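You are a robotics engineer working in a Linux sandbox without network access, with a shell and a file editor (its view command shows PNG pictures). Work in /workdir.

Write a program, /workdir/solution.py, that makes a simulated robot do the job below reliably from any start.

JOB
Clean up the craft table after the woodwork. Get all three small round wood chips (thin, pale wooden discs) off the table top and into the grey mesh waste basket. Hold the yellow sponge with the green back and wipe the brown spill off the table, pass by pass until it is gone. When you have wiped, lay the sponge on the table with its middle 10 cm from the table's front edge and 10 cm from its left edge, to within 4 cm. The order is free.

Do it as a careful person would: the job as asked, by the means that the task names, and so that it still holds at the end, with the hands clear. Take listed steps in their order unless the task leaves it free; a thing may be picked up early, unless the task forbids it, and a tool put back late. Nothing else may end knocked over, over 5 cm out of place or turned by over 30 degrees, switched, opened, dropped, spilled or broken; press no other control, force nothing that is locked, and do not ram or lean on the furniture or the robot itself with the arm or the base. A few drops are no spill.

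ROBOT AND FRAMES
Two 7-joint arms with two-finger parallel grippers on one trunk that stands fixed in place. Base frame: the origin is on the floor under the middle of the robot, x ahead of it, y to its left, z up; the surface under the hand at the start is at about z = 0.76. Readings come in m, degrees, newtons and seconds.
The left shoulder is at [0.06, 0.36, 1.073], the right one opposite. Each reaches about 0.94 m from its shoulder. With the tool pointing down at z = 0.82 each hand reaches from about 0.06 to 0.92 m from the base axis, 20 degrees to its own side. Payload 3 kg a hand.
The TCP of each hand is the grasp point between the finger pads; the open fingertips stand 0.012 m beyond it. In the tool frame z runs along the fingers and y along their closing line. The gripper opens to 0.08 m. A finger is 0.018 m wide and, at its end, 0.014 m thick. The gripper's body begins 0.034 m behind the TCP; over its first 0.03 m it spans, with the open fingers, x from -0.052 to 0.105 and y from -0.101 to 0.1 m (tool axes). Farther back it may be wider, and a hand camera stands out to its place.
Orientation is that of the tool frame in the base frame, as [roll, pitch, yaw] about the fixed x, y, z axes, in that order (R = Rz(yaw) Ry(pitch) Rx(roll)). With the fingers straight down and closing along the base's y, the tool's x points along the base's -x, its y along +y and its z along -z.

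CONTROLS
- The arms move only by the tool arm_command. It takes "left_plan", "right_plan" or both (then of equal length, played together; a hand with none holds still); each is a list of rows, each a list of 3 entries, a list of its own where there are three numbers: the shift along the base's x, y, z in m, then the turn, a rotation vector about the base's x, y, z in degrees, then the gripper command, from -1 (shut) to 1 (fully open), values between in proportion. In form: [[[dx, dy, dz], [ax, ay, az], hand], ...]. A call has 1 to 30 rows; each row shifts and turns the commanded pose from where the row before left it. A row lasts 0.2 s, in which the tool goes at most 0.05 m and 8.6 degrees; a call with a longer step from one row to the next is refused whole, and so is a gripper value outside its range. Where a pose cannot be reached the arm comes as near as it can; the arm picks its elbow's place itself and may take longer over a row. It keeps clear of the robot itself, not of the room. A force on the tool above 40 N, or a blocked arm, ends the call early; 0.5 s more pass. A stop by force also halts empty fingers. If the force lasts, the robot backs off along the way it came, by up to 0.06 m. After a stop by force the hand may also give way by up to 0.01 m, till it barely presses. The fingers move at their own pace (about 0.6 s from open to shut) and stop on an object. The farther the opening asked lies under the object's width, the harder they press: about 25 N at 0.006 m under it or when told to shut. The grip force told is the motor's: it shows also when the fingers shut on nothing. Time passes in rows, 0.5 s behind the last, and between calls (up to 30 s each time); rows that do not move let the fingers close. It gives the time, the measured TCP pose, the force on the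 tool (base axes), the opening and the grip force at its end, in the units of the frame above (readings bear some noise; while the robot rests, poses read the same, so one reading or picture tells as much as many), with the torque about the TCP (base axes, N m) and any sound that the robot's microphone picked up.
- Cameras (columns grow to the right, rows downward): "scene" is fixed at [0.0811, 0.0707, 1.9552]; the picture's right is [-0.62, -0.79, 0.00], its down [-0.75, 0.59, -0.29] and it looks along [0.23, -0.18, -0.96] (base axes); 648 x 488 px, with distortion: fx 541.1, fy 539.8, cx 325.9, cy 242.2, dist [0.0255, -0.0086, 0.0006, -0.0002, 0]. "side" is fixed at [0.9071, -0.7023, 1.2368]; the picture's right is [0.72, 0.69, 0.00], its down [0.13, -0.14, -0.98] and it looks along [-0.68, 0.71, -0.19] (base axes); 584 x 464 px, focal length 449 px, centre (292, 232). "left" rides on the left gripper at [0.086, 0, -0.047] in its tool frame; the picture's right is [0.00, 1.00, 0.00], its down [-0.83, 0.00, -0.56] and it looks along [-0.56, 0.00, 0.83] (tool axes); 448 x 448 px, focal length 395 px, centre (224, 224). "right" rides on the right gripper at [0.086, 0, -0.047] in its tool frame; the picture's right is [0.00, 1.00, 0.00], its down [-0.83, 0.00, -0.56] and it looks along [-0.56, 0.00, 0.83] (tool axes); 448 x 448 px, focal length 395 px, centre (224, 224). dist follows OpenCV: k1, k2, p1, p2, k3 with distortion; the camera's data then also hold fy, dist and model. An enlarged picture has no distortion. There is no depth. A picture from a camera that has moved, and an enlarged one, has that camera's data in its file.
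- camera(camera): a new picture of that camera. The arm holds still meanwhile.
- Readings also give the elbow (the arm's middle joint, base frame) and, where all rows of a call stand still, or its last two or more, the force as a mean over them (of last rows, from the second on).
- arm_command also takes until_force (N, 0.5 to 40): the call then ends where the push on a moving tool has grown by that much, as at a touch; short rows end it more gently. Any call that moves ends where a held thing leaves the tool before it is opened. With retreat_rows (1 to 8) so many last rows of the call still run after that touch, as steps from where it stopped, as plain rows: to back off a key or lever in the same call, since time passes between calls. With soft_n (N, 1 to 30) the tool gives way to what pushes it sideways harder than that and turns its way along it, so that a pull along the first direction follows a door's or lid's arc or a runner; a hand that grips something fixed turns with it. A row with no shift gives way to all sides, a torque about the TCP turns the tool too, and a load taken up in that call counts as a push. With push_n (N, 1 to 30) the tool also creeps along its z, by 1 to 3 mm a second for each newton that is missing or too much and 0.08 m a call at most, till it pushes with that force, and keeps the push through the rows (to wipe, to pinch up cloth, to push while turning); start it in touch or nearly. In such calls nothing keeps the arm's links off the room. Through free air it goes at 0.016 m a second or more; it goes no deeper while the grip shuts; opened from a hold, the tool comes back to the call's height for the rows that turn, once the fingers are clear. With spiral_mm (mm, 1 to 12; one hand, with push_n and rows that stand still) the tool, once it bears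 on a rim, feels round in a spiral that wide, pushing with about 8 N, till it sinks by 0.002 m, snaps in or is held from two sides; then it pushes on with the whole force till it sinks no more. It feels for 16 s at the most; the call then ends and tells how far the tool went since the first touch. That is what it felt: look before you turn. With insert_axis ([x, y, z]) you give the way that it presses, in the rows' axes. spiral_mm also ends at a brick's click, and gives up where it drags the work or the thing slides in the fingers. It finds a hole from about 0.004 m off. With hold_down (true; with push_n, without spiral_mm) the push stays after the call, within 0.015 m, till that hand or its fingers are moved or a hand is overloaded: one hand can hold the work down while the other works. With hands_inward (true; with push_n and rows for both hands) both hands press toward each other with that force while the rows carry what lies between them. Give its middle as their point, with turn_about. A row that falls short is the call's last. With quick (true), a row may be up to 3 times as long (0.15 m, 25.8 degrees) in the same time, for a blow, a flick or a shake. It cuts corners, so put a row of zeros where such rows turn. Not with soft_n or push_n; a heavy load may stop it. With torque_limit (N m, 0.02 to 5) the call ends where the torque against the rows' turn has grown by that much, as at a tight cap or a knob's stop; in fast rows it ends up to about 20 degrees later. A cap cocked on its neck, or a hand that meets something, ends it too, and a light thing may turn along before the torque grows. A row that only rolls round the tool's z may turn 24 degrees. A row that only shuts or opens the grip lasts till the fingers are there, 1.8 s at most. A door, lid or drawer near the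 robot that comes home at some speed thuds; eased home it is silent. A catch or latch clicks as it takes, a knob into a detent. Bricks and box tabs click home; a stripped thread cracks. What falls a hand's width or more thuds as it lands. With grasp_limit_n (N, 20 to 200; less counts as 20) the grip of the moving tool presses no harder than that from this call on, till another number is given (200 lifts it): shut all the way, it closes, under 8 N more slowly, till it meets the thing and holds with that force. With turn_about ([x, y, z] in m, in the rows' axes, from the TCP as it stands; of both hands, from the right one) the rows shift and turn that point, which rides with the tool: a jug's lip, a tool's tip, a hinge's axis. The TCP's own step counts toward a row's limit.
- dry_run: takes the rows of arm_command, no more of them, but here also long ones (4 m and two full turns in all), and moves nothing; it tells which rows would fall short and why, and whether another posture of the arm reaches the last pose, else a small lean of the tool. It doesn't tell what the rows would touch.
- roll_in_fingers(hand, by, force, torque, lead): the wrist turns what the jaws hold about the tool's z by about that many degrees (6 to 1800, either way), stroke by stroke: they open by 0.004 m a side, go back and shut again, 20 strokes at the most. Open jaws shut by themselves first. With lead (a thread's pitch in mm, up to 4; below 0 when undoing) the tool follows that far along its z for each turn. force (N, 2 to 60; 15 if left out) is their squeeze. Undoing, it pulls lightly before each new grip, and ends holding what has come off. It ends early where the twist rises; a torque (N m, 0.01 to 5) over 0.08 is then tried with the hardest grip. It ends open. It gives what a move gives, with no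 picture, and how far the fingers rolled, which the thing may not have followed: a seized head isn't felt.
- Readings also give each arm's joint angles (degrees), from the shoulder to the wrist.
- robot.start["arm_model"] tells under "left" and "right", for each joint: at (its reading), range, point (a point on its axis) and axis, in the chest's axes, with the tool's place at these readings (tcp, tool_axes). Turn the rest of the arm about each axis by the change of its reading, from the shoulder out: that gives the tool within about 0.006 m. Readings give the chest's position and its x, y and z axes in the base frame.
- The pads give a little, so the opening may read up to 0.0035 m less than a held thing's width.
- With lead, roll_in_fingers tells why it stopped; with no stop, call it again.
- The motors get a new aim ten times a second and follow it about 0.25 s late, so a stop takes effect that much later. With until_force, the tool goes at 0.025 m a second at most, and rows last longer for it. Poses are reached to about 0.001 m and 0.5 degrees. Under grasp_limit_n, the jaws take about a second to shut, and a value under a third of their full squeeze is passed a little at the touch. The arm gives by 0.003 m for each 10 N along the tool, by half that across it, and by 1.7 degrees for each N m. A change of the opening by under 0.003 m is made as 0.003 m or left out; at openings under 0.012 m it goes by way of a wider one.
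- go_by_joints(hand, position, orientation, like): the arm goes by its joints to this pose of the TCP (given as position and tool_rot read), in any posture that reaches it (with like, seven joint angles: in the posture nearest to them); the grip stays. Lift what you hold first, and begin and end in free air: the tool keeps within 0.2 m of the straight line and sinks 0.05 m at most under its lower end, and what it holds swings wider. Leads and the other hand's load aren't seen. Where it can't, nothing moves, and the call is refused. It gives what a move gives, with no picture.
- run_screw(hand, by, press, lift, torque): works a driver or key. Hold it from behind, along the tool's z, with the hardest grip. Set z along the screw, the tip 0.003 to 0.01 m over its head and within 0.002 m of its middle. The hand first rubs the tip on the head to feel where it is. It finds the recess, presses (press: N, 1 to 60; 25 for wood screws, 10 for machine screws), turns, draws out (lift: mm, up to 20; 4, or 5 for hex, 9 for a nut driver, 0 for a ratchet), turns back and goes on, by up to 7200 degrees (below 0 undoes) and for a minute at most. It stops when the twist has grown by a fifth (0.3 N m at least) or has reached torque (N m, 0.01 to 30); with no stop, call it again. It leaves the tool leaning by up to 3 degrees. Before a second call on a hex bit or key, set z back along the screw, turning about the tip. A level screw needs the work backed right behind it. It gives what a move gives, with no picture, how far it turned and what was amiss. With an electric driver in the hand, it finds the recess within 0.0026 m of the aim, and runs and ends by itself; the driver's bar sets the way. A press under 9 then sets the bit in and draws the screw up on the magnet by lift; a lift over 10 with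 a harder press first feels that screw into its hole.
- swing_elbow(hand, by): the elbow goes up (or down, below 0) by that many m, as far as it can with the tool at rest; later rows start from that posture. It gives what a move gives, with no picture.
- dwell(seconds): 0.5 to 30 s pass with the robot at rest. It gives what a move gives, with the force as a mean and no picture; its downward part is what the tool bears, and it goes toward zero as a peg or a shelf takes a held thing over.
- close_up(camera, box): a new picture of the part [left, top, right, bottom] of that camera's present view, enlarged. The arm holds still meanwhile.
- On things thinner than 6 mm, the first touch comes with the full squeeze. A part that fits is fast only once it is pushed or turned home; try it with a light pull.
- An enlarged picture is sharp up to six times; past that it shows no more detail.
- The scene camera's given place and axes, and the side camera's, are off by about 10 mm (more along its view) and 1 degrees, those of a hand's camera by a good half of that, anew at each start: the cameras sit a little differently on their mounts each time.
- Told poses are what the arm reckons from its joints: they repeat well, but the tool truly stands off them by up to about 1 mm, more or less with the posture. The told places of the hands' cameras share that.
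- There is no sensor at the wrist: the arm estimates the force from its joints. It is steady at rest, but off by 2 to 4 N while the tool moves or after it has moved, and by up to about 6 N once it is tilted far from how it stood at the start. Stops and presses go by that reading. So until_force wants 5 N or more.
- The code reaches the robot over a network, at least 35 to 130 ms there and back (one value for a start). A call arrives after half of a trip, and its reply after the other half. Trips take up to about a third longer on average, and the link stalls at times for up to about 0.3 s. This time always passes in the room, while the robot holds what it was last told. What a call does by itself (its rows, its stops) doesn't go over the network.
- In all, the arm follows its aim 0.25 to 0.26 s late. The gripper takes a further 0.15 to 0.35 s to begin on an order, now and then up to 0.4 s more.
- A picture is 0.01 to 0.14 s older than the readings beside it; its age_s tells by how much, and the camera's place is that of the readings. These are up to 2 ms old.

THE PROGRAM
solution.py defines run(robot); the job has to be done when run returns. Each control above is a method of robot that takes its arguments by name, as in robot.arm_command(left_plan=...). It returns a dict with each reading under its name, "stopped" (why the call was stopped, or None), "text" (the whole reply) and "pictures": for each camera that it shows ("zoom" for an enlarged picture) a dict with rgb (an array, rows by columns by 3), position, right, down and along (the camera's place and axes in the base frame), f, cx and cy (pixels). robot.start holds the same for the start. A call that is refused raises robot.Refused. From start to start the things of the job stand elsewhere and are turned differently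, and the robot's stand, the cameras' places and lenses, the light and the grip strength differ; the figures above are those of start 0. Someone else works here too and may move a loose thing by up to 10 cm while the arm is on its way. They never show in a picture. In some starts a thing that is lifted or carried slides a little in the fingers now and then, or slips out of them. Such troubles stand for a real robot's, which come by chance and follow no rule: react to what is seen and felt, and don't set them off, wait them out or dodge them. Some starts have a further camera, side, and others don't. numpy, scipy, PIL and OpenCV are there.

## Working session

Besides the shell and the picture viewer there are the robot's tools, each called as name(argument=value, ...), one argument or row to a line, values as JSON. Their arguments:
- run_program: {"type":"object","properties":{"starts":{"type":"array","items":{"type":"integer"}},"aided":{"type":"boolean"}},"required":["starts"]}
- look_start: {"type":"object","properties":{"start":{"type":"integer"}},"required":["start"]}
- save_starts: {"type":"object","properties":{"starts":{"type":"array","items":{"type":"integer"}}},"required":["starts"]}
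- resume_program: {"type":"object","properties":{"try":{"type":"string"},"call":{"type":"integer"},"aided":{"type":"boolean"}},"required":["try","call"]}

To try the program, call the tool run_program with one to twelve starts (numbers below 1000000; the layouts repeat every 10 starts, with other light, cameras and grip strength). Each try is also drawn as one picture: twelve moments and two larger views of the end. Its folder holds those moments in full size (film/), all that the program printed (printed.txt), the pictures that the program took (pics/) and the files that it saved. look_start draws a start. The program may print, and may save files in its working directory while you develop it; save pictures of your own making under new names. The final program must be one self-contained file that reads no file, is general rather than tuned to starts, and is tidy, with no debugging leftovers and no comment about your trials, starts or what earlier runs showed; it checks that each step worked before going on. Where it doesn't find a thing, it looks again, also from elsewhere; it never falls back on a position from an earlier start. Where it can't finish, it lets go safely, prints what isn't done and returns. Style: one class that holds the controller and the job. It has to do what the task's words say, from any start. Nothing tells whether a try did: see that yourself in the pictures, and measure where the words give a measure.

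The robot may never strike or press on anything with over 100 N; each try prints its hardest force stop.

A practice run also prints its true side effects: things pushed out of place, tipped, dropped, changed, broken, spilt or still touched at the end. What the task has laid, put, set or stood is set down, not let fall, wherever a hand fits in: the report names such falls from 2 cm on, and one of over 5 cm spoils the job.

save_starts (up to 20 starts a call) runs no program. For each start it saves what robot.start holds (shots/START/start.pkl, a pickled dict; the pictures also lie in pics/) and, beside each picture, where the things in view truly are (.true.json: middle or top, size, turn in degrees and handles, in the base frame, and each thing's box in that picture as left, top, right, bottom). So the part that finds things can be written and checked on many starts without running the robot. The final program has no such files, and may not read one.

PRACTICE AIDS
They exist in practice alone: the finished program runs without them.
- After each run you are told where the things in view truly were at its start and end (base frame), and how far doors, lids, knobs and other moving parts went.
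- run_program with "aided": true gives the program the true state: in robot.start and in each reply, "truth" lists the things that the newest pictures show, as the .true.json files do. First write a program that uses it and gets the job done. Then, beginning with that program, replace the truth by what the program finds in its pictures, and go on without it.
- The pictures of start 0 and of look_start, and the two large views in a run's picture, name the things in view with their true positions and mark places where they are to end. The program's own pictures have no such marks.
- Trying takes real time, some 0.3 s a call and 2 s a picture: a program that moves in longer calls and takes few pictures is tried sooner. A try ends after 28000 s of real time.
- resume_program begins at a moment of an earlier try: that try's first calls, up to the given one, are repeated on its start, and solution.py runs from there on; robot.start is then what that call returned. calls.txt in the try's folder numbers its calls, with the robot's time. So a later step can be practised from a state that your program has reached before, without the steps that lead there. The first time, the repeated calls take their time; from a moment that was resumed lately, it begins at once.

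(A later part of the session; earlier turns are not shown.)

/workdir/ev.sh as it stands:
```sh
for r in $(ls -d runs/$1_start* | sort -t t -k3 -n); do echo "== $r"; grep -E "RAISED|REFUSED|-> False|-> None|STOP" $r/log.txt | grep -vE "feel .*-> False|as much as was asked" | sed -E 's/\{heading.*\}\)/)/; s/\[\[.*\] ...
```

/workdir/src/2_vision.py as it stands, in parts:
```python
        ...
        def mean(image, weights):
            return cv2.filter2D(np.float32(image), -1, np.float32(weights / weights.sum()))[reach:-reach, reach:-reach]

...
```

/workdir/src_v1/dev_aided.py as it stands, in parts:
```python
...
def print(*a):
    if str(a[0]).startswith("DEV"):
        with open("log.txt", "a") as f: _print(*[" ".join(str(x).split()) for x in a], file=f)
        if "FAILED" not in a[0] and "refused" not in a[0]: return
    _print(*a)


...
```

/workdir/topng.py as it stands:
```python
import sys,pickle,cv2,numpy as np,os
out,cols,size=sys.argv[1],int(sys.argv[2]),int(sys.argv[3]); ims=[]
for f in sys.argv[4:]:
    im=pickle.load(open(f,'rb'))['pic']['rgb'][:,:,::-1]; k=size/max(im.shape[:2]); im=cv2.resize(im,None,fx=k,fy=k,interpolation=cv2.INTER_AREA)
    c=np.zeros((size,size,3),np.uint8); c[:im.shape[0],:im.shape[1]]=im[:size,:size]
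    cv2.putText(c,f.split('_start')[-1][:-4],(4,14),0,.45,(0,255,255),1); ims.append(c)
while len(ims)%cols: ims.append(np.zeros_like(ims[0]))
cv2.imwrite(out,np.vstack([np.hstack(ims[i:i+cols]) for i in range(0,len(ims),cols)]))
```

```bash
cd /workdir && sh ev.sh 008 220
```

```text
== runs/008_start1040
== runs/008_start2351
== runs/008_start3462
  30.7 STOP 27 arm_command stopped in row 12 (left hand): the force on the tool passed its limit at 40 N (the readings are from after the stop); the commanded pose is now the me [1.2, -1.8, -0.5] [0.2618, 0.1276, 0.7733]
== runs/008_start4573
  39.9 STOP 32 arm_command stopped in row 11 (left hand): the held thing left the tool; the commanded pose is now the measured one [-0.2, 0.0, 0.7] [0.449, 0.1402, 1.1406]
  39.9 carry_chip (left, [0.449, 0.141]) -> False | L [0.449, 0.14, 1.141] 0.0 20.5
  94.7 STOP 75 arm_command stopped in row 10 (left hand): the held thing left the tool; the commanded pose is now the measured one [0.6, -0.9, 1.9] [0.4486, 0.1415, 1.098]
  94.7 carry_chip (left, [0.449, 0.141]) -> False | L [0.449, 0.142, 1.098] 0.0 18.6
== runs/008_start5684
  95.1 STOP 79 arm_command stopped in row 12 (left hand): the held thing left the tool; the commanded pose is now the measured one [0.2, -2.2, 0.0] [0.3514, -0.3039, 1.0986]
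  95.1 carry_chip (left, [0.412, 0.013]) -> False | L [0.351, -0.304, 1.099] 0.0 26.8
 126.5 STOP 101 arm_command stopped in row 2 (left hand): the held thing left the tool; the commanded pose is now the measured one [-0.2, -1.8, -1.6] [0.3694, 0.2189, 0.8092]
 139.9 STOP 107 arm_command stopped in row 2 (left hand): the held thing left the tool; the commanded pose is now the measured one [0.4, -1.1, -2.4] [0.3444, 0.2191, 0.8089]
 140.8 STOP 108 arm_command stopped in row 1 (left hand): the held thing left the tool; the commanded pose is now the measured one [-0.2, -0.2, -1.3] [0.3462, 0.2176, 0.8122]
== runs/008_start6795
== runs/008_start7806
   8.3 table_in (view) -> None | L [0.414, 0.22, 1.301] 0.05 0.2
  71.4 STOP 57 arm_command stopped in row 8 (left hand): the held thing left the tool; the commanded pose is now the measured one [0.0, 0.1, -0.1] [0.7139, -0.1578, 1.1351]
  71.4 carry_chip (left, [0.728, 0.047]) -> False | L [0.714, -0.158, 1.135] 0.0 27.0
 102.6 STOP 81 arm_command stopped in row 3 (left hand): the held thing left the tool; the commanded pose is now the measured one [0.5, -0.1, 0.2] [0.7236, -0.0239, 1.1385]
 102.6 carry_chip (left, [0.728, 0.047]) -> False | L [0.724, -0.024, 1.138] 0.0 28.7
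 154.1 STOP 125 arm_command stopped in row 5 (left hand): the held thing left the tool; the commanded pose is now the measured one [0.9, -0.3, 0.3] [0.7286, 0.0472, 0.9594]
 154.1 carry_chip (left, [0.728, 0.047]) -> False | L [0.729, 0.047, 0.959] 0.0 25.8
 232.1 STOP 174 arm_command stopped in row 2 (left hand): the held thing left the tool; the commanded pose is now the measured one [0.8, -0.8, 0.1] [0.6974, 0.3091, 0.8079]
== runs/008_start8917
== runs/008_start9028
== runs/008_start10139
 115.4 sponge_in (view) -> None | L [0.375, 0.299, 0.846] 0.0796 0.1
 115.4 take_sponge (([0.374, 0.302], 26.565), -30.000, ) -> False | L [0.375, 0.299, 0.846] 0.0796 0.1
 125.4 sponge_in (view) -> None | L [0.375, 0.299, 0.847] 0.0796 0.0
 125.4 take_sponge (([0.374, 0.301], 26.565), -30.000, ) -> False | L [0.375, 0.299, 0.847] 0.0796 0.0
 135.5 sponge_in (view) -> None | L [0.375, 0.298, 0.847] 0.0796 0.1
 135.5 take_sponge (([0.374, 0.301], 26.565), -30.000, ) -> False | L [0.375, 0.298, 0.847] 0.0796 0.1
== runs/008_start11246
   8.2 table_in (view) -> None | L [0.414, 0.22, 1.302] 0.05 0.1
  24.1 take_chip (left, [0.629, 0.007], ) -> False | L [0.721, 0.028, 0.921] 0.05 0.0
  48.3 STOP 41 arm_command stopped in row 9 (left hand): the held thing left the tool; the commanded pose is now the measured one [-0.4, -0.6, -1.8] [0.7199, 0.0276, 1.062]
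  48.3 carry_chip (left, [0.72, 0.028]) -> False | L [0.72, 0.028, 1.062] 0.0 13.4
  73.5 STOP 62 arm_command stopped in row 11 (left hand): the held thing left the tool; the commanded pose is now the measured one [0.3, 0.9, -0.6] [0.72, 0.0267, 1.1397]
  73.5 carry_chip (left, [0.72, 0.028]) -> False | L [0.72, 0.027, 1.14] 0.0 15.3
 143.9 take_chip (left, [0.666, -0.065], ) -> False | L [0.721, 0.007, 0.921] 0.0497 0.2
== runs/008_start12355
  36.4 STOP 32 arm_command stopped in row 6 (left hand): the held thing left the tool; the commanded pose is now the measured one [-0.4, -0.1, 0.1] [0.3238, -0.0524, 0.9773]
  36.4 carry_chip (left, [0.324, -0.053]) -> False | L [0.324, -0.052, 0.977] 0.0 19.1
  61.0 STOP 53 arm_command stopped in row 7 (left hand): the held thing left the tool; the commanded pose is now the measured one [0.1, 0.4, -0.4] [0.3443, -0.0729, 1.0054]
  61.0 carry_chip (left, [0.344, -0.073]) -> False | L [0.344, -0.073, 1.005] 0.0 19.0
 151.4 STOP 123 arm_command stopped in row 11 (left hand): the held thing left the tool; the commanded pose is now the measured one [-1.1, -1.0, -2.8] [0.3124, -0.4571, 1.1313]
 151.4 carry_chip (left, [0.325, -0.153]) -> False | L [0.312, -0.457, 1.131] 0.0 18.9
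```

```bash
cd /workdir && sed -n 14,34p runs/008_start3462/log.txt | cut -c1-330; sed -n 24,30p runs/008_start3462/calls.txt | cut -c1-400; echo; grep -n "" runs/008_start11246/log.txt | sed -n '1,40p' | cut -c1-200
```

```text
  18.2 picture 17 right [0.0, 0.0, 0.0]
  18.2 basket_in (view) -> [0.366, -0.292] | L [0.393, 0.2, 1.187] 0.0499 0.1
  18.2 chips_inside (view) -> 0 | L [0.393, 0.2, 1.187] 0.0499 0.1
  18.2 plan_pinch (left, [0.264, 0.129]) -> {heading: -48.588, lean: -5.000, back: [-0.0, 0.0], spot: [0.376, 0.02], top: [0.376, 0.02, 1.14], joints: [47.944, -13.805, -0.706, 122.624, -0.296, 76.179, -1.248], margin: 0.096} | L [0.393, 0.2, 1.187] 0.0499 0.1
  22.3 picture 20 right [0.0, 0.0, 0.0]
  22.3 basket_in (view) -> [0.366, -0.292] | L [0.376, 0.02, 0.921] 0.0499 0.0
  23.9 picture 22 left [-2.462, -3.678, 0.286]
  23.9 chips_in (view, ([0.224, 0.089], [0.304, 0.169]), 0.001) -> ((0.130, [0.262, 0.128])) | L [0.272, 0.121, 0.892] 0.0499 0.0
  23.9 picture 23 right [0.0, 0.0, 0.0]
  23.9 basket_in (view) -> [0.366, -0.292] | L [0.272, 0.121, 0.892] 0.0499 0.0
  25.6 picture 25 left [-1.8, -3.115, 0.414]
  25.6 chips_in (view, ([0.222, 0.088], [0.302, 0.168]), 0.001) -> ((0.110, [0.262, 0.128]), (0.022, [0.251, 0.152])) | L [0.264, 0.125, 0.812] 0.0499 0.1
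  27.8 feel (left, [0.262, 0.128, 0.779], 0.005) -> False | L [0.262, 0.128, 0.779] 0.0499 0.1
  30.7 STOP 27 arm_command stopped in row 12 (left hand): the force on the tool passed its limit at 40 N (the readings are from after the stop); the commanded pose is now the me [1.2, -1.8, -0.5] [0.2618, 0.1276, 0.7733]
  30.7 feel (left, [0.262, 0.128, 0.769], 0.001) -> True | L [0.262, 0.128, 0.773] 0.0499 0.0
  33.6 take_chip (left, [0.264, 0.129], {heading: -48.588, lean: -5.000, back: [-0.0, 0.0], spot: [0.376, 0.02], top: [0.376, 0.02, 1.14], joints: [47.944, -13.805, -0.706, 122.624, -0.296, 76.179, -1.248], margin: 0.096}) -> True | L [0.262, 0.128, 0.785] 0.0238 19.9
  36.4 plan_raise (left, [0.376, 0.02]) -> ([0.376, 0.02, 1.14], [[-0.658, 0.75, -0.062], [0.747, 0.661, 0.076], [0.098, 0.003, -0.995]]) | L [0.376, 0.02, 0.83] 0.0238 20.1
  42.0 picture 34 right [0.0, 0.0, 0.0]
  42.0 basket_in (view) -> [0.366, -0.292] | L [0.39, -0.292, 1.095] 0.0238 19.9
  44.1 carry_chip (left, [0.376, 0.02]) -> True | L [0.391, -0.292, 1.094] 0.0499 0.1
  47.8 picture 39 left [-1.898, -2.897, 1.302]
24 25.6 s arm_command
25 25.7 s camera
26 27.8 s arm_command
27 30.7 s arm_command
28 32.4 s arm_command
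29 33.6 s arm_command
30 34.8 s arm_command

1:   8.2 picture 5 left [0.0, 0.0, 0.0]
2:   8.2 table_in (view) -> None | L [0.414, 0.22, 1.302] 0.05 0.1
3:  10.7 picture 7 left [1.322, -1.141, 2.416]
4:  10.7 table_in (view) -> ([0.602, 0.448], [[1.0, 0.004], [-0.004, 1.0]]) | L [0.691, 0.25, 1.141] 0.05 0.1
5:  12.4 picture 9 left [1.63, -0.846, 3.473]
6:  12.4 table_in (view) -> ([0.602, 0.448], [[1.0, 0.004], [-0.004, 1.0]]) | L [0.68, 0.298, 1.193] 0.05 0.1
7:  14.1 picture 11 left [1.602, -1.801, 3.392]
8:  14.1 picture 12 right [0.0, 0.0, 0.0]
9:  14.1 basket_in (view) -> [0.705, -0.292] | L [0.629, 0.046, 1.207] 0.05 0.0
10:  17.4 picture 15 left [1.638, -0.405, 3.589]
11:  17.4 stains_in (view) -> (array(5812, 2), array(5812,)) | L [0.7, 0.249, 1.194] 0.05 0.0
12:  17.4 lanes (array(5345, 2)) -> (([0.719, 0.315], [0.718, 0.098]), ([0.695, 0.315], [0.694, 0.098]), ([0.671, 0.315], [0.67, 0.098])) | L [0.7, 0.249, 1.194] 0.05 0.0
13:  19.2 picture 18 left [1.386, -0.702, 2.742]
14:  19.2 chips_in (view, ([0.586, -0.152], [1.052, 0.458]), 0.001) -> ((0.078, [0.629, 0.007]), (0.072, [0.691, 0.049])) | L [0.7, 0.248, 1.194] 0.05 0.0
15:  19.2 find_chip () -> [0.629, 0.007] | L [0.7, 0.248, 1.194] 0.05 0.0
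16:  19.2 picture 19 right [0.0, 0.0, 0.0]
17:  19.2 basket_in (view) -> [0.699, -0.301] | L [0.7, 0.248, 1.194] 0.05 0.0
18:  19.2 chips_inside (view) -> 1 | L [0.7, 0.248, 1.194] 0.05 0.0
19:  19.2 plan_pinch (left, [0.629, 0.007]) -> {heading: -31.823, lean: 0.000, back: [-0.0, 0.0], spot: [0.72, 0.028], top: [0.614, 0.081, 1.14], joints: [27.655, 10.719, -1.031, 94.523, 0.204, 74.771
20:  24.1 picture 22 right [0.0, 0.0, 0.0]
21:  24.1 basket_in (view) -> [0.687, -0.286] | L [0.721, 0.028, 0.921] 0.05 0.0
22:  24.1 take_chip (left, [0.629, 0.007], {heading: -31.823, lean: 0.000, back: [-0.0, 0.0], spot: [0.72, 0.028], top: [0.614, 0.081, 1.14], joints: [27.655, 10.719, -1.031, 94.523, 0.204, 74.771, -5
23:  27.6 picture 25 left [1.628, -1.284, 2.628]
24:  27.6 chips_in (view, ([0.586, -0.15], [1.052, 0.458]), 0.001) -> ((0.081, [0.629, 0.007]), (0.065, [0.691, 0.049])) | L [0.7, 0.248, 1.193] 0.05 0.0
25:  27.6 find_chip () -> [0.629, 0.007] | L [0.7, 0.248, 1.193] 0.05 0.0
26:  27.6 picture 26 right [0.0, 0.0, 0.0]
27:  27.6 basket_in (view) -> [0.699, -0.301] | L [0.7, 0.248, 1.193] 0.05 0.0
28:  27.6 chips_inside (view) -> 1 | L [0.7, 0.248, 1.193] 0.05 0.0
29:  27.6 plan_pinch (left, [0.629, 0.007]) -> {heading: -61.798, lean: 0.000, back: [-0.0, 0.0], spot: [0.72, 0.028], top: [0.614, 0.081, 1.14], joints: [27.651, 10.718, -1.026, 94.523, 0.203, 74.771
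30:  32.6 picture 29 right [0.0, 0.0, 0.0]
31:  32.6 basket_in (view) -> [0.699, -0.301] | L [0.72, 0.027, 0.92] 0.05 0.1
32:  33.9 picture 31 left [1.807, -1.009, 3.447]
33:  33.9 chips_in (view, ([0.589, -0.033], [0.669, 0.047]), 0.001) -> ((0.131, [0.63, 0.006])) | L [0.63, 0.008, 0.891] 0.05 0.0
34:  33.9 picture 32 right [0.0, 0.0, 0.0]
35:  33.9 basket_in (view) -> [0.699, -0.301] | L [0.63, 0.008, 0.891] 0.05 0.0
36:  35.4 picture 34 left [1.462, -0.892, 3.554]
37:  35.4 chips_in (view, ([0.59, -0.034], [0.67, 0.046]), 0.001) -> ((0.098, [0.629, 0.006])) | L [0.63, 0.005, 0.814] 0.05 0.1
38:  37.8 feel (left, [0.629, 0.006, 0.778], 0.005) -> False | L [0.628, 0.006, 0.777] 0.05 0.1
39:  40.6 STOP 36 arm_command stopped in row 11 (left hand): the force on the tool changed by as much as was asked; the commanded pose now lies on the row's line, as far along as t [0.4, 1.9, 0.5] [0.
40:  40.6 feel (left, [0.629, 0.006, 0.768], 0.001) -> True | L [0.628, 0.006, 0.772] 0.05 0.1
```

```bash
cd /workdir && grep -n "sponge_in\|picture\|plan_grip\|plan_work\|lanes" runs/008_start10139/log.txt | tail -n 42 | cut -c1-260
```

```text
68:  85.7 picture 68 left [-3.57, -5.143, 9.725]
70:  85.7 picture 69 right [-0.509, -5.946, -2.575]
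72:  87.3 picture 71 left [-3.188, -4.107, 9.546]
79: 104.0 picture 80 right [-0.235, -6.212, -3.623]
82: 110.2 picture 85 left [-3.086, -4.925, 10.059]
83: 110.2 sponge_in (view) -> ([0.374, 0.302], 26.565) | L [0.34, 0.203, 1.187] 0.0796 0.0
85: 110.2 picture 86 right [-0.438, -6.875, -3.612]
87: 110.2 plan_work (([0.3, 0.302], [0.375, 0.268], [0.377, 0.051], [0.349, 0.268], [0.351, 0.051], [0.322, 0.268], [0.324, 0.051], [0.296, 0.268])) -> (0.500, -30.000) | L [0.34, 0.203, 1.187] 0.0796 0.0
88: 110.2 plan_grip (([0.374, 0.302], 26.565), -30.000, 0.500) -> {heading: 26.565, top: [0.434, 0.29, 1.14], joints: [1.568, -15.11, 0.8, 123.264, 14.333, 98.408, 27.602], margin: 0.100, crowding: 0.000} | L [0.34, 0.203, 1.187] 0.0796 0.0
89: 114.2 picture 89 left [-3.086, -4.925, 10.059]
90: 114.2 sponge_in (view) -> ([0.375, 0.299], 26.565) | L [0.373, 0.301, 0.907] 0.0796 0.0
91: 115.4 picture 91 left [-3.086, -4.925, 10.059]
92: 115.4 sponge_in (view) -> None | L [0.375, 0.299, 0.846] 0.0796 0.1
94: 120.1 picture 95 left [-3.086, -4.925, 10.059]
95: 120.1 sponge_in (view) -> ([0.374, 0.301], 26.565) | L [0.34, 0.202, 1.188] 0.0796 0.1
97: 120.1 picture 96 right [-0.779, -6.663, -3.471]
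99: 120.1 plan_work (([0.3, 0.302], [0.375, 0.268], [0.377, 0.051], [0.349, 0.268], [0.351, 0.051], [0.322, 0.268], [0.324, 0.051], [0.296, 0.268])) -> (0.500, -30.000) | L [0.34, 0.202, 1.188] 0.0796 0.1
100: 120.1 plan_grip (([0.374, 0.301], 26.565), -30.000, 0.500) -> {heading: 26.565, top: [0.434, 0.29, 1.14], joints: [1.648, -15.127, 0.803, 123.285, 14.37, 98.386, 27.677], margin: 0.100, crowding: 0.000} | L [0.34, 0.202, 1.188] 0.0796 0.1
101: 124.2 picture 99 left [-3.086, -4.925, 10.059]
102: 124.2 sponge_in (view) -> ([0.374, 0.298], 26.565) | L [0.373, 0.3, 0.907] 0.0796 0.0
103: 125.4 picture 101 left [-3.086, -4.925, 10.059]
104: 125.4 sponge_in (view) -> None | L [0.375, 0.299, 0.847] 0.0796 0.0
106: 130.1 picture 105 left [-3.086, -4.925, 10.059]
107: 130.1 sponge_in (view) -> ([0.374, 0.301], 26.565) | L [0.34, 0.202, 1.188] 0.0796 0.1
109: 130.1 picture 106 right [-0.566, -6.727, -3.51]
111: 130.1 plan_work (([0.3, 0.302], [0.375, 0.268], [0.377, 0.051], [0.349, 0.268], [0.351, 0.051], [0.322, 0.268], [0.324, 0.051], [0.296, 0.268])) -> (0.500, -30.000) | L [0.34, 0.202, 1.188] 0.0796 0.1
112: 130.1 plan_grip (([0.374, 0.301], 26.565), -30.000, 0.500) -> {heading: 26.565, top: [0.434, 0.29, 1.14], joints: [1.629, -15.123, 0.802, 123.28, 14.361, 98.391, 27.659], margin: 0.100, crowding: 0.000} | L [0.34, 0.202, 1.188] 0.0796 0.1
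113: 134.3 picture 109 left [-3.086, -4.925, 10.059]
114: 134.3 sponge_in (view) -> ([0.374, 0.299], 26.565) | L [0.373, 0.301, 0.907] 0.0796 0.0
115: 135.5 picture 111 left [-3.086, -4.925, 10.059]
116: 135.5 sponge_in (view) -> None | L [0.375, 0.298, 0.847] 0.0796 0.1
118: 140.1 picture 115 left [-3.086, -4.925, 10.059]
119: 140.1 sponge_in (view) -> ([0.374, 0.301], 26.565) | L [0.34, 0.202, 1.187] 0.0796 0.1
121: 140.1 picture 116 right [-0.598, -6.502, -3.047]
123: 140.1 plan_work (([0.3, 0.302], [0.375, 0.268], [0.377, 0.051], [0.349, 0.268], [0.351, 0.051], [0.322, 0.268], [0.324, 0.051], [0.296, 0.268])) -> (0.500, -30.000) | L [0.34, 0.202, 1.187] 0.0796 0.1
124: 140.1 plan_grip (([0.374, 0.301], 26.565), -30.000, 0.500) -> {heading: 26.565, top: [0.434, 0.29, 1.14], joints: [1.633, -15.124, 0.802, 123.281, 14.363, 98.39, 27.663], margin: 0.100, crowding: 0.000} | L [0.34, 0.202, 1.187] 0.0796 0.1
125: 144.1 picture 119 left [-3.086, -4.925, 10.059]
126: 144.1 sponge_in (view) -> ([0.374, 0.299], 26.565) | L [0.373, 0.301, 0.907] 0.0796 0.1
127: 145.3 picture 121 left [-3.086, -4.925, 10.059]
128: 145.3 sponge_in (view) -> ([0.369, 0.295], 26.565) | L [0.375, 0.299, 0.848] 0.0796 0.0
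150: 226.8 picture 160 left [-3.086, -4.925, 10.059]
152: 226.8 sponge_in (view) -> ([0.308, 0.304], 180.000) | L [0.34, 0.202, 1.187] 0.0799 0.1
```

```bash
cd /workdir && python3 topng.py m.png 3 560 runs/008_start10139/v089_x_left.pkl runs/008_start10139/v091_x_left.pkl runs/008_start10139/v121_x_left.pkl runs/008_start11246/v012_x_right.pkl runs/008_start11246/v022_x_right.pkl runs/008_start3462/v017_x_right.pkl
```

```text
(no output)
```

View /workdir/m.png

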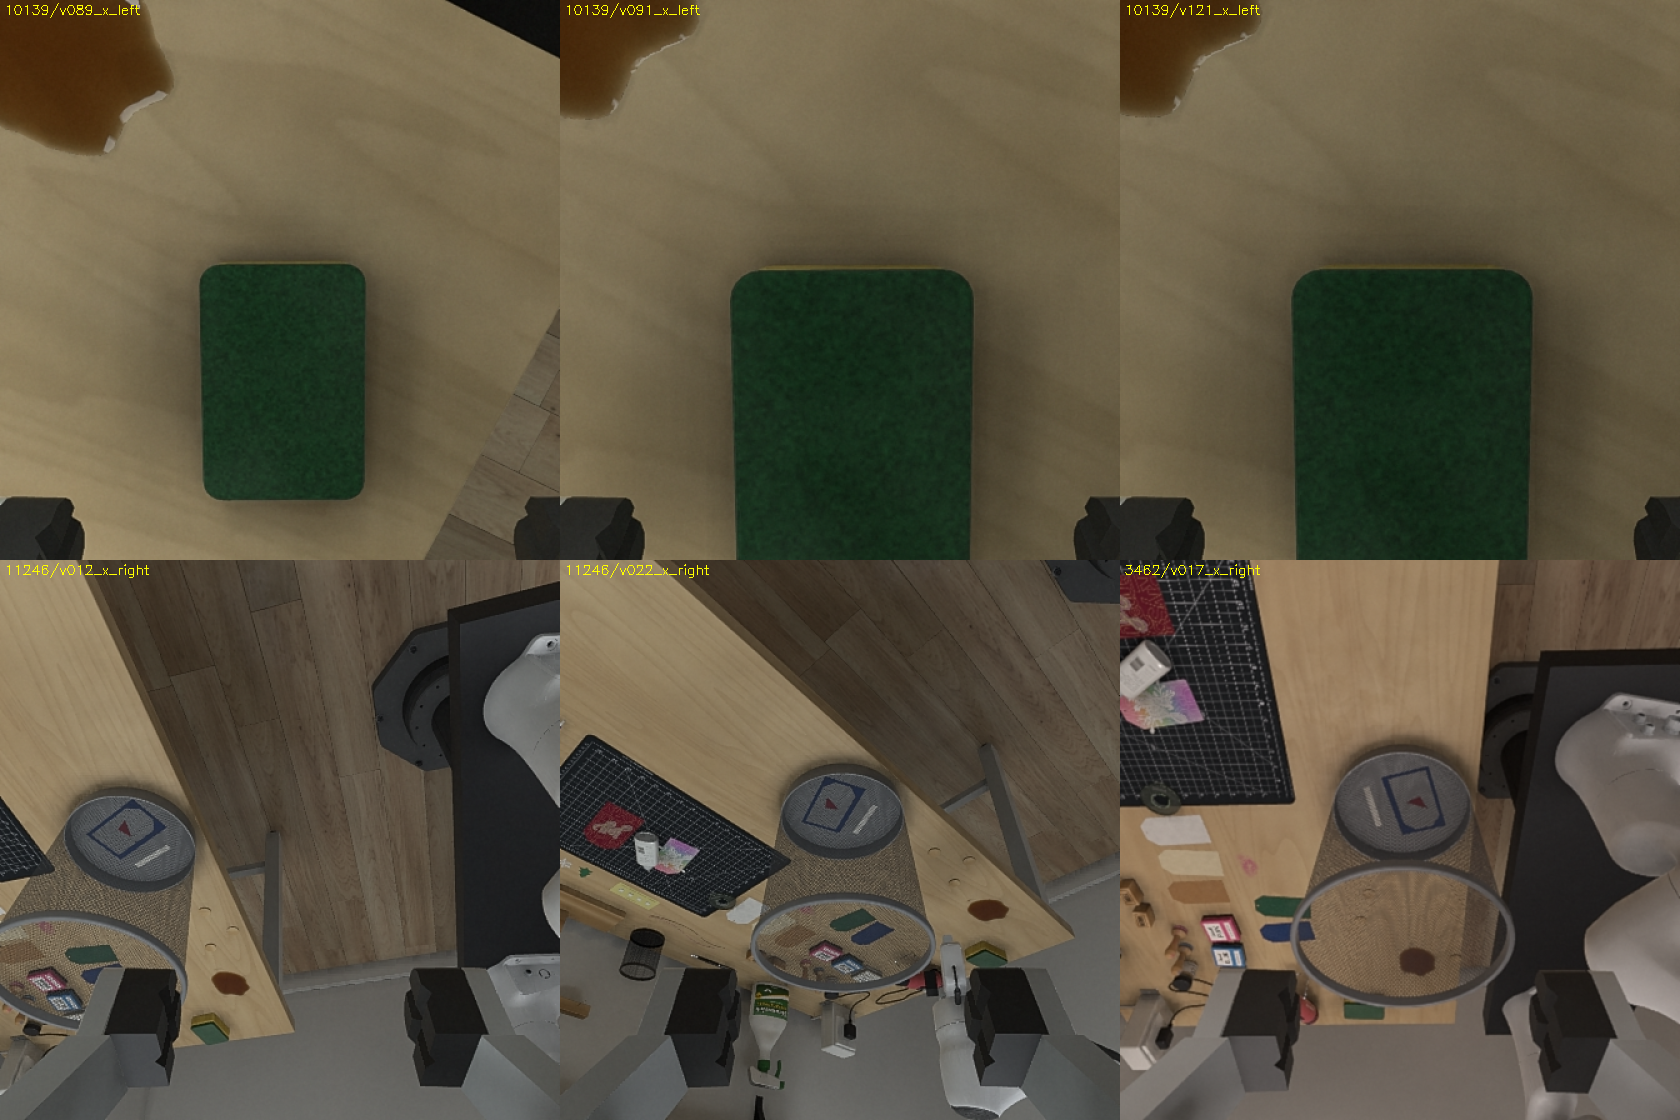

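```bash
cd /workdir && cat ds.py && cat > b1.py <<'EOF'
import re,glob,numpy as np
TRUE={0:(.354,-.272),1:(.425,-.276),2:(.369,-.284),3:(.4,-.25),4:(.366,-.305),5:(.323,-.466),6:(.717,-.275),7:(.324,-.226),8:(.493,-.333),9:(.312,-.443)}
import sys
rows=[]
for d in sorted(glob.glob('runs/%s_start*'%sys.argv[1]),key=lambda d:int(d.split('start')[1])%10):
    n=int(d.split('start')[1]); L=open(d+'/log.txt').read().splitlines(); e=[];cal=None
    for i,l in enumerate(L):
        m=re.search(r'basket_in \(view\) -> \[(.*?), (.*?)\]',l)
        if m:
            e.append(np.array([float(m[1]),float(m[2])])-TRUE[n%10]); cal=L[i-1].split(None,3)[3]
    e=np.array(e)*1000
    print(n%10,n,'mean',e.mean(0).round(),'max',np.linalg.norm(e,axis=1).max().round(),'spread',np.ptp(e,axis=0).round(),cal)
EOF
python3 b1.py '00[678]'; grep -n "basket_in\|plan_pinch\|plan_raise\|STOP\|chips_inside\|find_chip" runs/008_start7806/log.txt | cut -c1-230 | head -60
```

```text
import glob,pickle,numpy as np,sys,importlib.util,os,cv2
CORNER=[(.25,.4),(.3,.45),(.25,.4),(.25,.4),(.25,.35),(.2,.35),(.6,.45),(.2,.45),(.35,.4),(.2,.4)]
def runs(pat='runs/00[45]_start*'): return sorted(glob.glob(pat),key=lambda r:int(r.split('start')[1]))
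def num(r): return int(r.split('start')[1].split('/')[0])
def load(r,tag='*'): return [dict(pickle.load(open(f,'rb')),f=f) for f in sorted(glob.glob(r+'/v*_'+tag+'.pkl'))]
def things(d,name): return [t for t in d['truth'] if t['name']==name]
def module(parts=('0_head','1_kin','2_vision','3_job')):
    src=''.join(open('/workdir/src/%s.py'%p).read() for p in parts)
    import types; m=types.ModuleType('sol'); exec(compile(src,'sol','exec'),m.__dict__); return m
class Fake:
    class Refused(Exception): pass
    def __init__(s,d): s.start=dict(d['state']); s.d=d
    def camera(s,camera): return dict(s.d['state'],pictures={camera:s.d['pic']})
def show(c,d,opening=None):
    cam=d['f'].split('_')[-1][:-4]; c.robot.d=d
    if cam!='scene':
        w=d['state'][cam+'_grip_width']; c.opening[cam]=0.05 if abs(w-.05)<.002 else (0.08 if w>.07 else 0.0)
    return c.view(cam)
0 1040 mean [-2. -2.] max 4.0 spread [3. 3.] right [4.07, 3.882, 2.817]
0 20 mean [ 2. -2.] max 8.0 spread [9. 3.] right [-5.984, 1.972, 2.019]
0 30 mean [-1. -7.] max 9.0 spread [3. 3.] right [3.669, 3.066, -2.035]
1 31 mean [  6. -16.] max 17.0 spread [3. 3.] right [0.0, 0.0, 0.0]
1 2351 mean [ 1. -1.] max 2.0 spread [0. 3.] right [1.476, 1.95, -4.417]
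1 21 mean [-1.  8.] max 8.0 spread [3. 3.] right [2.356, -4.594, 1.548]
2 22 mean [2. 1.] max 4.0 spread [3. 3.] right [-2.464, -0.691, -2.021]
2 32 mean [-1.  7.] max 8.0 spread [3. 3.] right [-3.545, 0.97, -4.166]
2 3462 mean [-3. -8.] max 9.0 spread [3. 3.] right [0.0, 0.0, 0.0]
3 23 mean [-10.  -8.] max 16.0 spread [3. 3.] right [0.0, 0.0, 0.0]
3 33 mean [-6. -4.] max 16.0 spread [ 3. 12.] right [2.967, 7.498, -0.606]
3 4573 mean [-4.  1.] max 5.0 spread [0. 3.] right [-1.222, -0.35, -2.198]
4 5684 mean [-6. -1.] max 6.0 spread [3. 3.] right [0.336, 6.199, 5.254]
4 34 mean [-2. 10.] max 10.0 spread [3. 0.] right [0.901, -1.114, -8.169]
4 24 mean [-0. -5.] max 8.0 spread [3. 6.] right [0.411, 3.45, -13.373]
5 25 mean [-5.  0.] max 5.0 spread [3. 0.] right [-2.809, 1.155, 7.726]
5 12355 mean [ 1. -3.] max 6.0 spread [0. 3.] right [4.383, 3.65, 2.624]
5 6795 mean [-8.  5.] max 10.0 spread [3. 3.] right [-1.876, 1.014, 10.027]
6 26 mean [7. 4.] max 10.0 spread [3. 3.] right [8.105, -2.981, -0.298]
6 7806 mean [3. 5.] max 10.0 spread [3. 9.] right [4.647, 1.351, -3.404]
6 11246 mean [-21. -22.] max 34.0 spread [18. 18.] right [0.0, 0.0, 0.0]
7 27 mean [ 3. -2.] max 4.0 spread [0. 3.] right [0.311, -0.152, 4.711]
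7 8917 mean [ 1. -8.] max 9.0 spread [3. 3.] right [0.044, 0.816, 5.738]
8 9028 mean [5. 2.] max 7.0 spread [0. 3.] right [-0.007, -2.044, -4.823]
8 28 mean [-1.  2.] max 9.0 spread [6. 3.] right [-5.558, -2.212, -4.964]
9 10139 mean [0. 4.] max 5.0 spread [3. 6.] right [-0.598, -6.502, -3.047]
9 29 mean [ 0. -2.] max 5.0 spread [0. 3.] right [3.21, -2.106, 3.674]
9:  13.5 basket_in (view) -> [0.717, -0.274] | L [0.636, 0.045, 1.207] 0.05 0.1
15:  19.4 find_chip () -> [0.635, 0.002] | L [0.705, 0.247, 1.194] 0.05 0.0
17:  19.4 basket_in (view) -> [0.72, -0.268] | L [0.705, 0.247, 1.194] 0.05 0.0
18:  19.4 chips_inside (view) -> 0 | L [0.705, 0.247, 1.194] 0.05 0.0
19:  19.4 plan_pinch (left, [0.635, 0.002]) -> {heading: -31.852, lean: 0.000, back: [-0.0, 0.0], spot: [0.728, 0.047], top: [0.622, 0.097, 1.14], joints: [26.289, 10.72, -1.359, 94.505, 0.269, 74.785, -6.964], margin: 0.081} | L 
21:  24.2 basket_in (view) -> [0.72, -0.268] | L [0.728, 0.048, 0.92] 0.05 0.0
25:  25.5 basket_in (view) -> [0.72, -0.268] | L [0.635, 0.002, 0.892] 0.05 0.1
29:  32.2 STOP 29 arm_command stopped in row 13 (left hand): the force on the tool changed by as much as was asked; the commanded pose now lies on the row's line, as far along as t [0.9, 0.3, -0.1] [0.6304, 0.006, 0.773]
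32:  37.4 plan_raise (left, [0.728, 0.047]) -> ([0.728, 0.047, 1.14], [[-0.845, 0.534, -0.001], [0.534, 0.845, -0.001], [0.0, -0.002, -1.0]]) | L [0.728, 0.046, 0.83] 0.0234 36.7
34:  43.1 basket_in (view) -> [0.72, -0.268] | L [0.73, -0.255, 1.141] 0.0234 37.5
38:  48.8 find_chip () -> [0.699, 0.046] | L [0.705, 0.246, 1.192] 0.0504 0.1
40:  48.8 basket_in (view) -> [0.72, -0.268] | L [0.705, 0.246, 1.192] 0.0504 0.1
41:  48.8 chips_inside (view) -> 1 | L [0.705, 0.246, 1.192] 0.0504 0.1
42:  48.8 plan_pinch (left, [0.699, 0.046]) -> {heading: -26.149, lean: 0.000, back: [-0.0, 0.0], spot: [0.728, 0.047], top: [0.622, 0.097, 1.14], joints: [25.24, 10.718, -0.204, 94.504, 0.047, 74.785, -1.116], margin: 0.089} | L 
44:  54.2 basket_in (view) -> [0.72, -0.268] | L [0.727, 0.047, 0.921] 0.0504 0.1
48:  55.3 basket_in (view) -> [0.72, -0.268] | L [0.699, 0.046, 0.892] 0.0504 0.1
52:  61.8 STOP 51 arm_command stopped in row 13 (left hand): the force on the tool changed by as much as was asked; the commanded pose now lies on the row's line, as far along as t [-0.5, 0.1, -0.3] [0.6935, 0.049, 0.7731]
55:  66.6 plan_raise (left, [0.728, 0.047]) -> ([0.728, 0.047, 1.14], [[-0.898, 0.44, -0.005], [0.44, 0.898, 0.002], [0.005, -0.0, -1.0]]) | L [0.728, 0.048, 0.83] 0.0235 36.8
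56:  71.4 STOP 57 arm_command stopped in row 8 (left hand): the held thing left the tool; the commanded pose is now the measured one [0.0, 0.1, -0.1] [0.7139, -0.1578, 1.1351]
59:  71.4 basket_in (view) -> [0.72, -0.268] | L [0.714, -0.158, 1.135] 0.0 27.0
60:  71.4 chips_inside (view) -> 1 | L [0.714, -0.158, 1.135] 0.0 27.0
65:  78.1 find_chip () -> [0.716, -0.123] | L [0.638, 0.045, 1.206] 0.0505 0.0
67:  78.1 basket_in (view) -> [0.72, -0.268] | L [0.638, 0.045, 1.206] 0.0505 0.0
68:  78.1 chips_inside (view) -> 1 | L [0.638, 0.045, 1.206] 0.0505 0.0
69:  78.1 plan_pinch (left, [0.716, -0.123]) -> {heading: -66.353, lean: 4.000, back: [-0.001, 0.02], spot: [0.728, 0.047], top: [0.622, 0.097, 1.14], joints: [24.516, 8.785, -0.238, 97.834, 2.889, 70.44, -42.963], margin: 0.001} 
71:  82.6 basket_in (view) -> [0.72, -0.268] | L [0.728, 0.046, 0.921] 0.0505 0.1
75:  84.1 basket_in (view) -> [0.72, -0.265] | L [0.712, -0.094, 0.892] 0.0505 0.0
80:  93.3 STOP 75 arm_command stopped in row 13 (left hand): the force on the tool changed by as much as was asked; the commanded pose now lies on the row's line, as far along as t [-0.7, -0.5, 0.3] [0.7101, -0.1192, 0.774]
83:  98.8 plan_raise (left, [0.728, 0.047]) -> ([0.728, 0.047, 1.14], [[-0.399, 0.916, 0.028], [0.914, 0.4, -0.068], [-0.073, -0.002, -0.997]]) | L [0.728, 0.047, 0.83] 0.0235 37.0
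84: 102.6 STOP 81 arm_command stopped in row 3 (left hand): the held thing left the tool; the commanded pose is now the measured one [0.5, -0.1, 0.2] [0.7236, -0.0239, 1.1385]
87: 102.6 basket_in (view) -> [0.72, -0.271] | L [0.724, -0.024, 1.138] 0.0 28.7
88: 102.6 chips_inside (view) -> 1 | L [0.724, -0.024, 1.138] 0.0 28.7
91: 105.8 find_chip () -> [0.746, 0.025] | L [0.705, 0.248, 1.192] 0.0503 0.0
93: 105.8 basket_in (view) -> [0.72, -0.271] | L [0.705, 0.248, 1.192] 0.0503 0.0
94: 105.8 chips_inside (view) -> 1 | L [0.705, 0.248, 1.192] 0.0503 0.0
95: 105.8 plan_pinch (left, [0.746, 0.025]) -> {heading: -26.027, lean: 0.000, back: [0.0, 0.0], spot: [0.748, 0.048], top: [0.625, 0.104, 1.14], joints: [24.619, 10.718, -0.24, 94.504, 0.054, 74.785, -1.653], margin: 0.070} | L [
97: 110.7 basket_in (view) -> [0.72, -0.271] | L [0.748, 0.048, 0.92] 0.0503 0.1
101: 111.7 basket_in (view) -> [0.72, -0.271] | L [0.746, 0.025, 0.891] 0.0503 0.1
105: 118.1 STOP 96 arm_command stopped in row 11 (left hand): the force on the tool changed by as much as was asked; the commanded pose now lies on the row's line, as far along as t [0.4, 0.2, 0.2] [0.7396, 0.0274, 0.7731]
108: 122.9 plan_raise (left, [0.748, 0.048]) -> ([0.748, 0.048, 1.14], [[-0.869, 0.437, 0.231], [0.423, 0.9, -0.109], [-0.255, 0.003, -0.967]]) | L [0.748, 0.048, 0.83] 0.0231 36.9
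110: 128.2 basket_in (view) -> [0.72, -0.271] | L [0.708, -0.249, 1.132] 0.0231 36.7
116: 134.5 find_chip () -> [0.671, -0.068] | L [0.637, 0.045, 1.207] 0.0501 0.0
118: 134.5 basket_in (view) -> [0.72, -0.271] | L [0.637, 0.045, 1.207] 0.0501 0.0
119: 134.5 chips_inside (view) -> 2 | L [0.637, 0.045, 1.207] 0.0501 0.0
120: 134.5 plan_pinch (left, [0.671, -0.068]) -> {heading: -50.049, lean: 4.000, back: [-0.0, 0.0], spot: [0.728, 0.047], top: [0.622, 0.097, 1.14], joints: [25.373, 8.39, -0.86, 98.508, 1.98, 69.51, -26.152], margin: 0.043} | L [
122: 139.8 basket_in (view) -> [0.72, -0.271] | L [0.728, 0.048, 0.922] 0.0501 0.1
126: 141.2 basket_in (view) -> [0.72, -0.271] | L [0.665, -0.062, 0.892] 0.0501 0.1
130: 147.7 STOP 120 arm_command stopped in row 13 (left hand): the force on the tool changed by as much as was asked; the commanded pose now lies on the row's line, as far along as t [0.7, -0.7, 0.6] [0.6661, -0.0633, 0.7739]
133: 152.7 plan_raise (left, [0.728, 0.047]) -> ([0.728, 0.047, 1.14], [[-0.639, 0.768, 0.045], [0.766, 0.64, -0.054], [-0.07, 0.0, -0.998]]) | L [0.728, 0.048, 0.83] 0.0235 36.8
134: 154.1 STOP 125 arm_command stopped in row 5 (left hand): the held thing left the tool; the commanded pose is now the measured one [0.9, -0.3, 0.3] [0.7286, 0.0472, 0.9594]
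137: 154.1 basket_in (view) -> [0.72, -0.271] | L [0.729, 0.047, 0.959] 0.0 25.8
138: 154.1 chips_inside (view) -> 2 | L [0.729, 0.047, 0.959] 0.0 25.8
141: 160.2 find_chip () -> [0.752, 0.061] | L [0.705, 0.246, 1.193] 0.0498 0.0
143: 160.2 basket_in (view) -> [0.72, -0.271] | L [0.705, 0.246, 1.193] 0.0498 0.0
144: 160.2 chips_inside (view) -> 2 | L [0.705, 0.246, 1.193] 0.0498 0.0
145: 160.2 plan_pinch (left, [0.752, 0.061]) -> {heading: -23.350, lean: 0.000, back: [0.0, 0.0], spot: [0.748, 0.068], top: [0.631, 0.118, 1.14], joints: [23.06, 10.718, -0.055, 94.504, 0.018, 74.785, -0.343], margin: 0.100} | L 
147: 165.7 basket_in (view) -> [0.72, -0.271] | L [0.748, 0.068, 0.921] 0.0498 0.0
151: 166.6 basket_in (view) -> [0.72, -0.271] | L [0.752, 0.061, 0.892] 0.0498 0.1
155: 173.3 STOP 141 arm_command stopped in row 14 (left hand): the force on the tool changed by as much as was asked; the commanded pose now lies on the row's line, as far along as t [0.3, 0.4, 0.9] [0.7477, 0.0627, 0.7732]
158: 177.8 plan_raise (left, [0.748, 0.068]) -> ([0.748, 0.068, 1.14], [[-0.888, 0.394, 0.236], [0.382, 0.919, -0.098], [-0.255, 0.003, -0.967]]) | L [0.748, 0.068, 0.83] 0.0234 36.8
```

```bash
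cd /workdir && cat > b2.py <<'EOF'
import re,glob,sys,numpy as np
CH={0:[(.392,-.042),(.503,-.086),(.485,.004)],1:[(.503,-.012),(.542,.124),(.329,-.004)],2:[(.436,-.074),(.457,.002),(.262,.128)],3:[(.475,-.03),(.269,.186),(.382,-.034)],4:[(.402,-.118),(.344,-.016),(.491,-.036)],5:[(.267,-.176),(.297,-.046),(.307,-.137)],6:[(.692,.049),(.629,.007),(.665,-.063)],7:[(.369,-.021),(.323,.02),(.366,.141)],8:[(.401,-.017),(.609,-.154),(.529,-.115)],9:[(.394,.115),(.223,-.011),(.398,-.089)]}
SP={0:(.451,.306),1:(.428,.337),2:(.468,.29),3:(.383,.235),4:(.461,.256),5:(.443,.26),6:(.797,.35),7:(.441,.06),8:(.584,.074),9:(.375,.299)}
for d in sorted(glob.glob('runs/%s_start*'%sys.argv[1]),key=lambda d:int(d.split('start')[1])%10):
    n=int(d.split('start')[1]); T=open(d+'/log.txt').read(); out=[]
    for m in re.finditer(r'(take_chip|carry_chip) \(\w+, \[(.*?), (.*?)\].*? -> (True|False) \| L \[(.*?), (.*?), (.*?)\]',T):
        p=np.array([float(m[2]),float(m[3])])
        if m[1]=='take_chip': out.append('%d%s'%(1000*np.linalg.norm(np.array(CH[n%10])-p,axis=1).min(),'' if m[4]=='True' else '!'))
        elif m[4]=='False': out.append('slip(z%.2f)'%float(m[7]))
    s=[int(1000*np.linalg.norm(np.array([float(m[1]),float(m[2])])-SP[n%10])) for m in re.finditer(r'take_sponge \(\(\[(.*?), (.*?)\]',T)]
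    print(n%10,n,' '.join(out),'| sponge',s,'| inside',re.findall(r'chips_inside \(view\) -> (\d)',T))
EOF
python3 b2.py '00[678]'
```

```text
0 1040 7 6 6 | sponge [4] | inside ['0', '1', '2']
0 20 5 4 4 | sponge [4] | inside ['0', '1', '2']
0 30 2 2 3 | sponge [4] | inside ['0', '1', '2']
1 31 6 2 5 | sponge [3] | inside ['0', '1', '2']
1 2351 4 5 4 | sponge [4] | inside ['0', '1', '2']
1 21 3 2 2 | sponge [2] | inside ['0', '1', '2']
2 22 1 2 2 | sponge [1] | inside ['0', '1', '2']
2 32 5 11 7 | sponge [7] | inside ['0', '1', '2']
2 3462 2 5 5 | sponge [2] | inside ['0', '1', '2']
3 23 2 3 slip(z0.91) 3 67 | sponge [2] | inside ['0', '1', '1', '1', '2']
3 33 0 1 2 | sponge [1] | inside ['0', '1', '2']
3 4573 3 slip(z1.14) 3 176 slip(z1.10) 176 3 | sponge [2] | inside ['0', '0', '0', '1', '1', '1', '2']
4 5684 3 4 3 slip(z1.10) | sponge [2] | inside ['0', '1', '2', '3']
4 34 3 1 3 | sponge [1] | inside ['0', '1', '2']
4 24 0 0 0 | sponge [2] | inside ['0', '1', '2']
5 25 8 slip(z1.14) 32 9 8 | sponge [5] | inside ['0', '0', '0', '1', '2']
5 12355 2 slip(z0.98) 58 slip(z1.00) 56 2 2 slip(z1.13) | sponge [4] | inside ['0', '0', '0', '0', '0', '1', '2', '3']
5 6795 4 6 4 | sponge [3] | inside ['0', '1', '2']
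6 26 3 3 3 | sponge [4] | inside ['0', '1', '2']
6 7806 7 7 slip(z1.14) 78 slip(z1.14) 59 7 slip(z0.96) 61 | sponge [4] | inside ['0', '1', '1', '1', '1', '1', '2', '2', '2']
6 11246 0! 0 slip(z1.06) 35 slip(z1.14) 39 0 2! 3 | sponge [3] | inside ['1', '1', '1', '0', '0', '0', '1', '2', '2']
7 27 5 7 8 | sponge [9] | inside ['0', '1', '2']
7 8917 2 2 1 | sponge [1] | inside ['0', '1', '2']
8 9028 1 3 4 | sponge [7] | inside ['0', '1', '2']
8 28 4 4 5 | sponge [3] | inside ['0', '1', '2']
9 10139 2 4 4 | sponge [3, 2, 2, 2] | inside ['0', '1', '2']
9 29 4 slip(z1.12) 5 5 | sponge [4] | inside ['0', '1', '1', '2']
```

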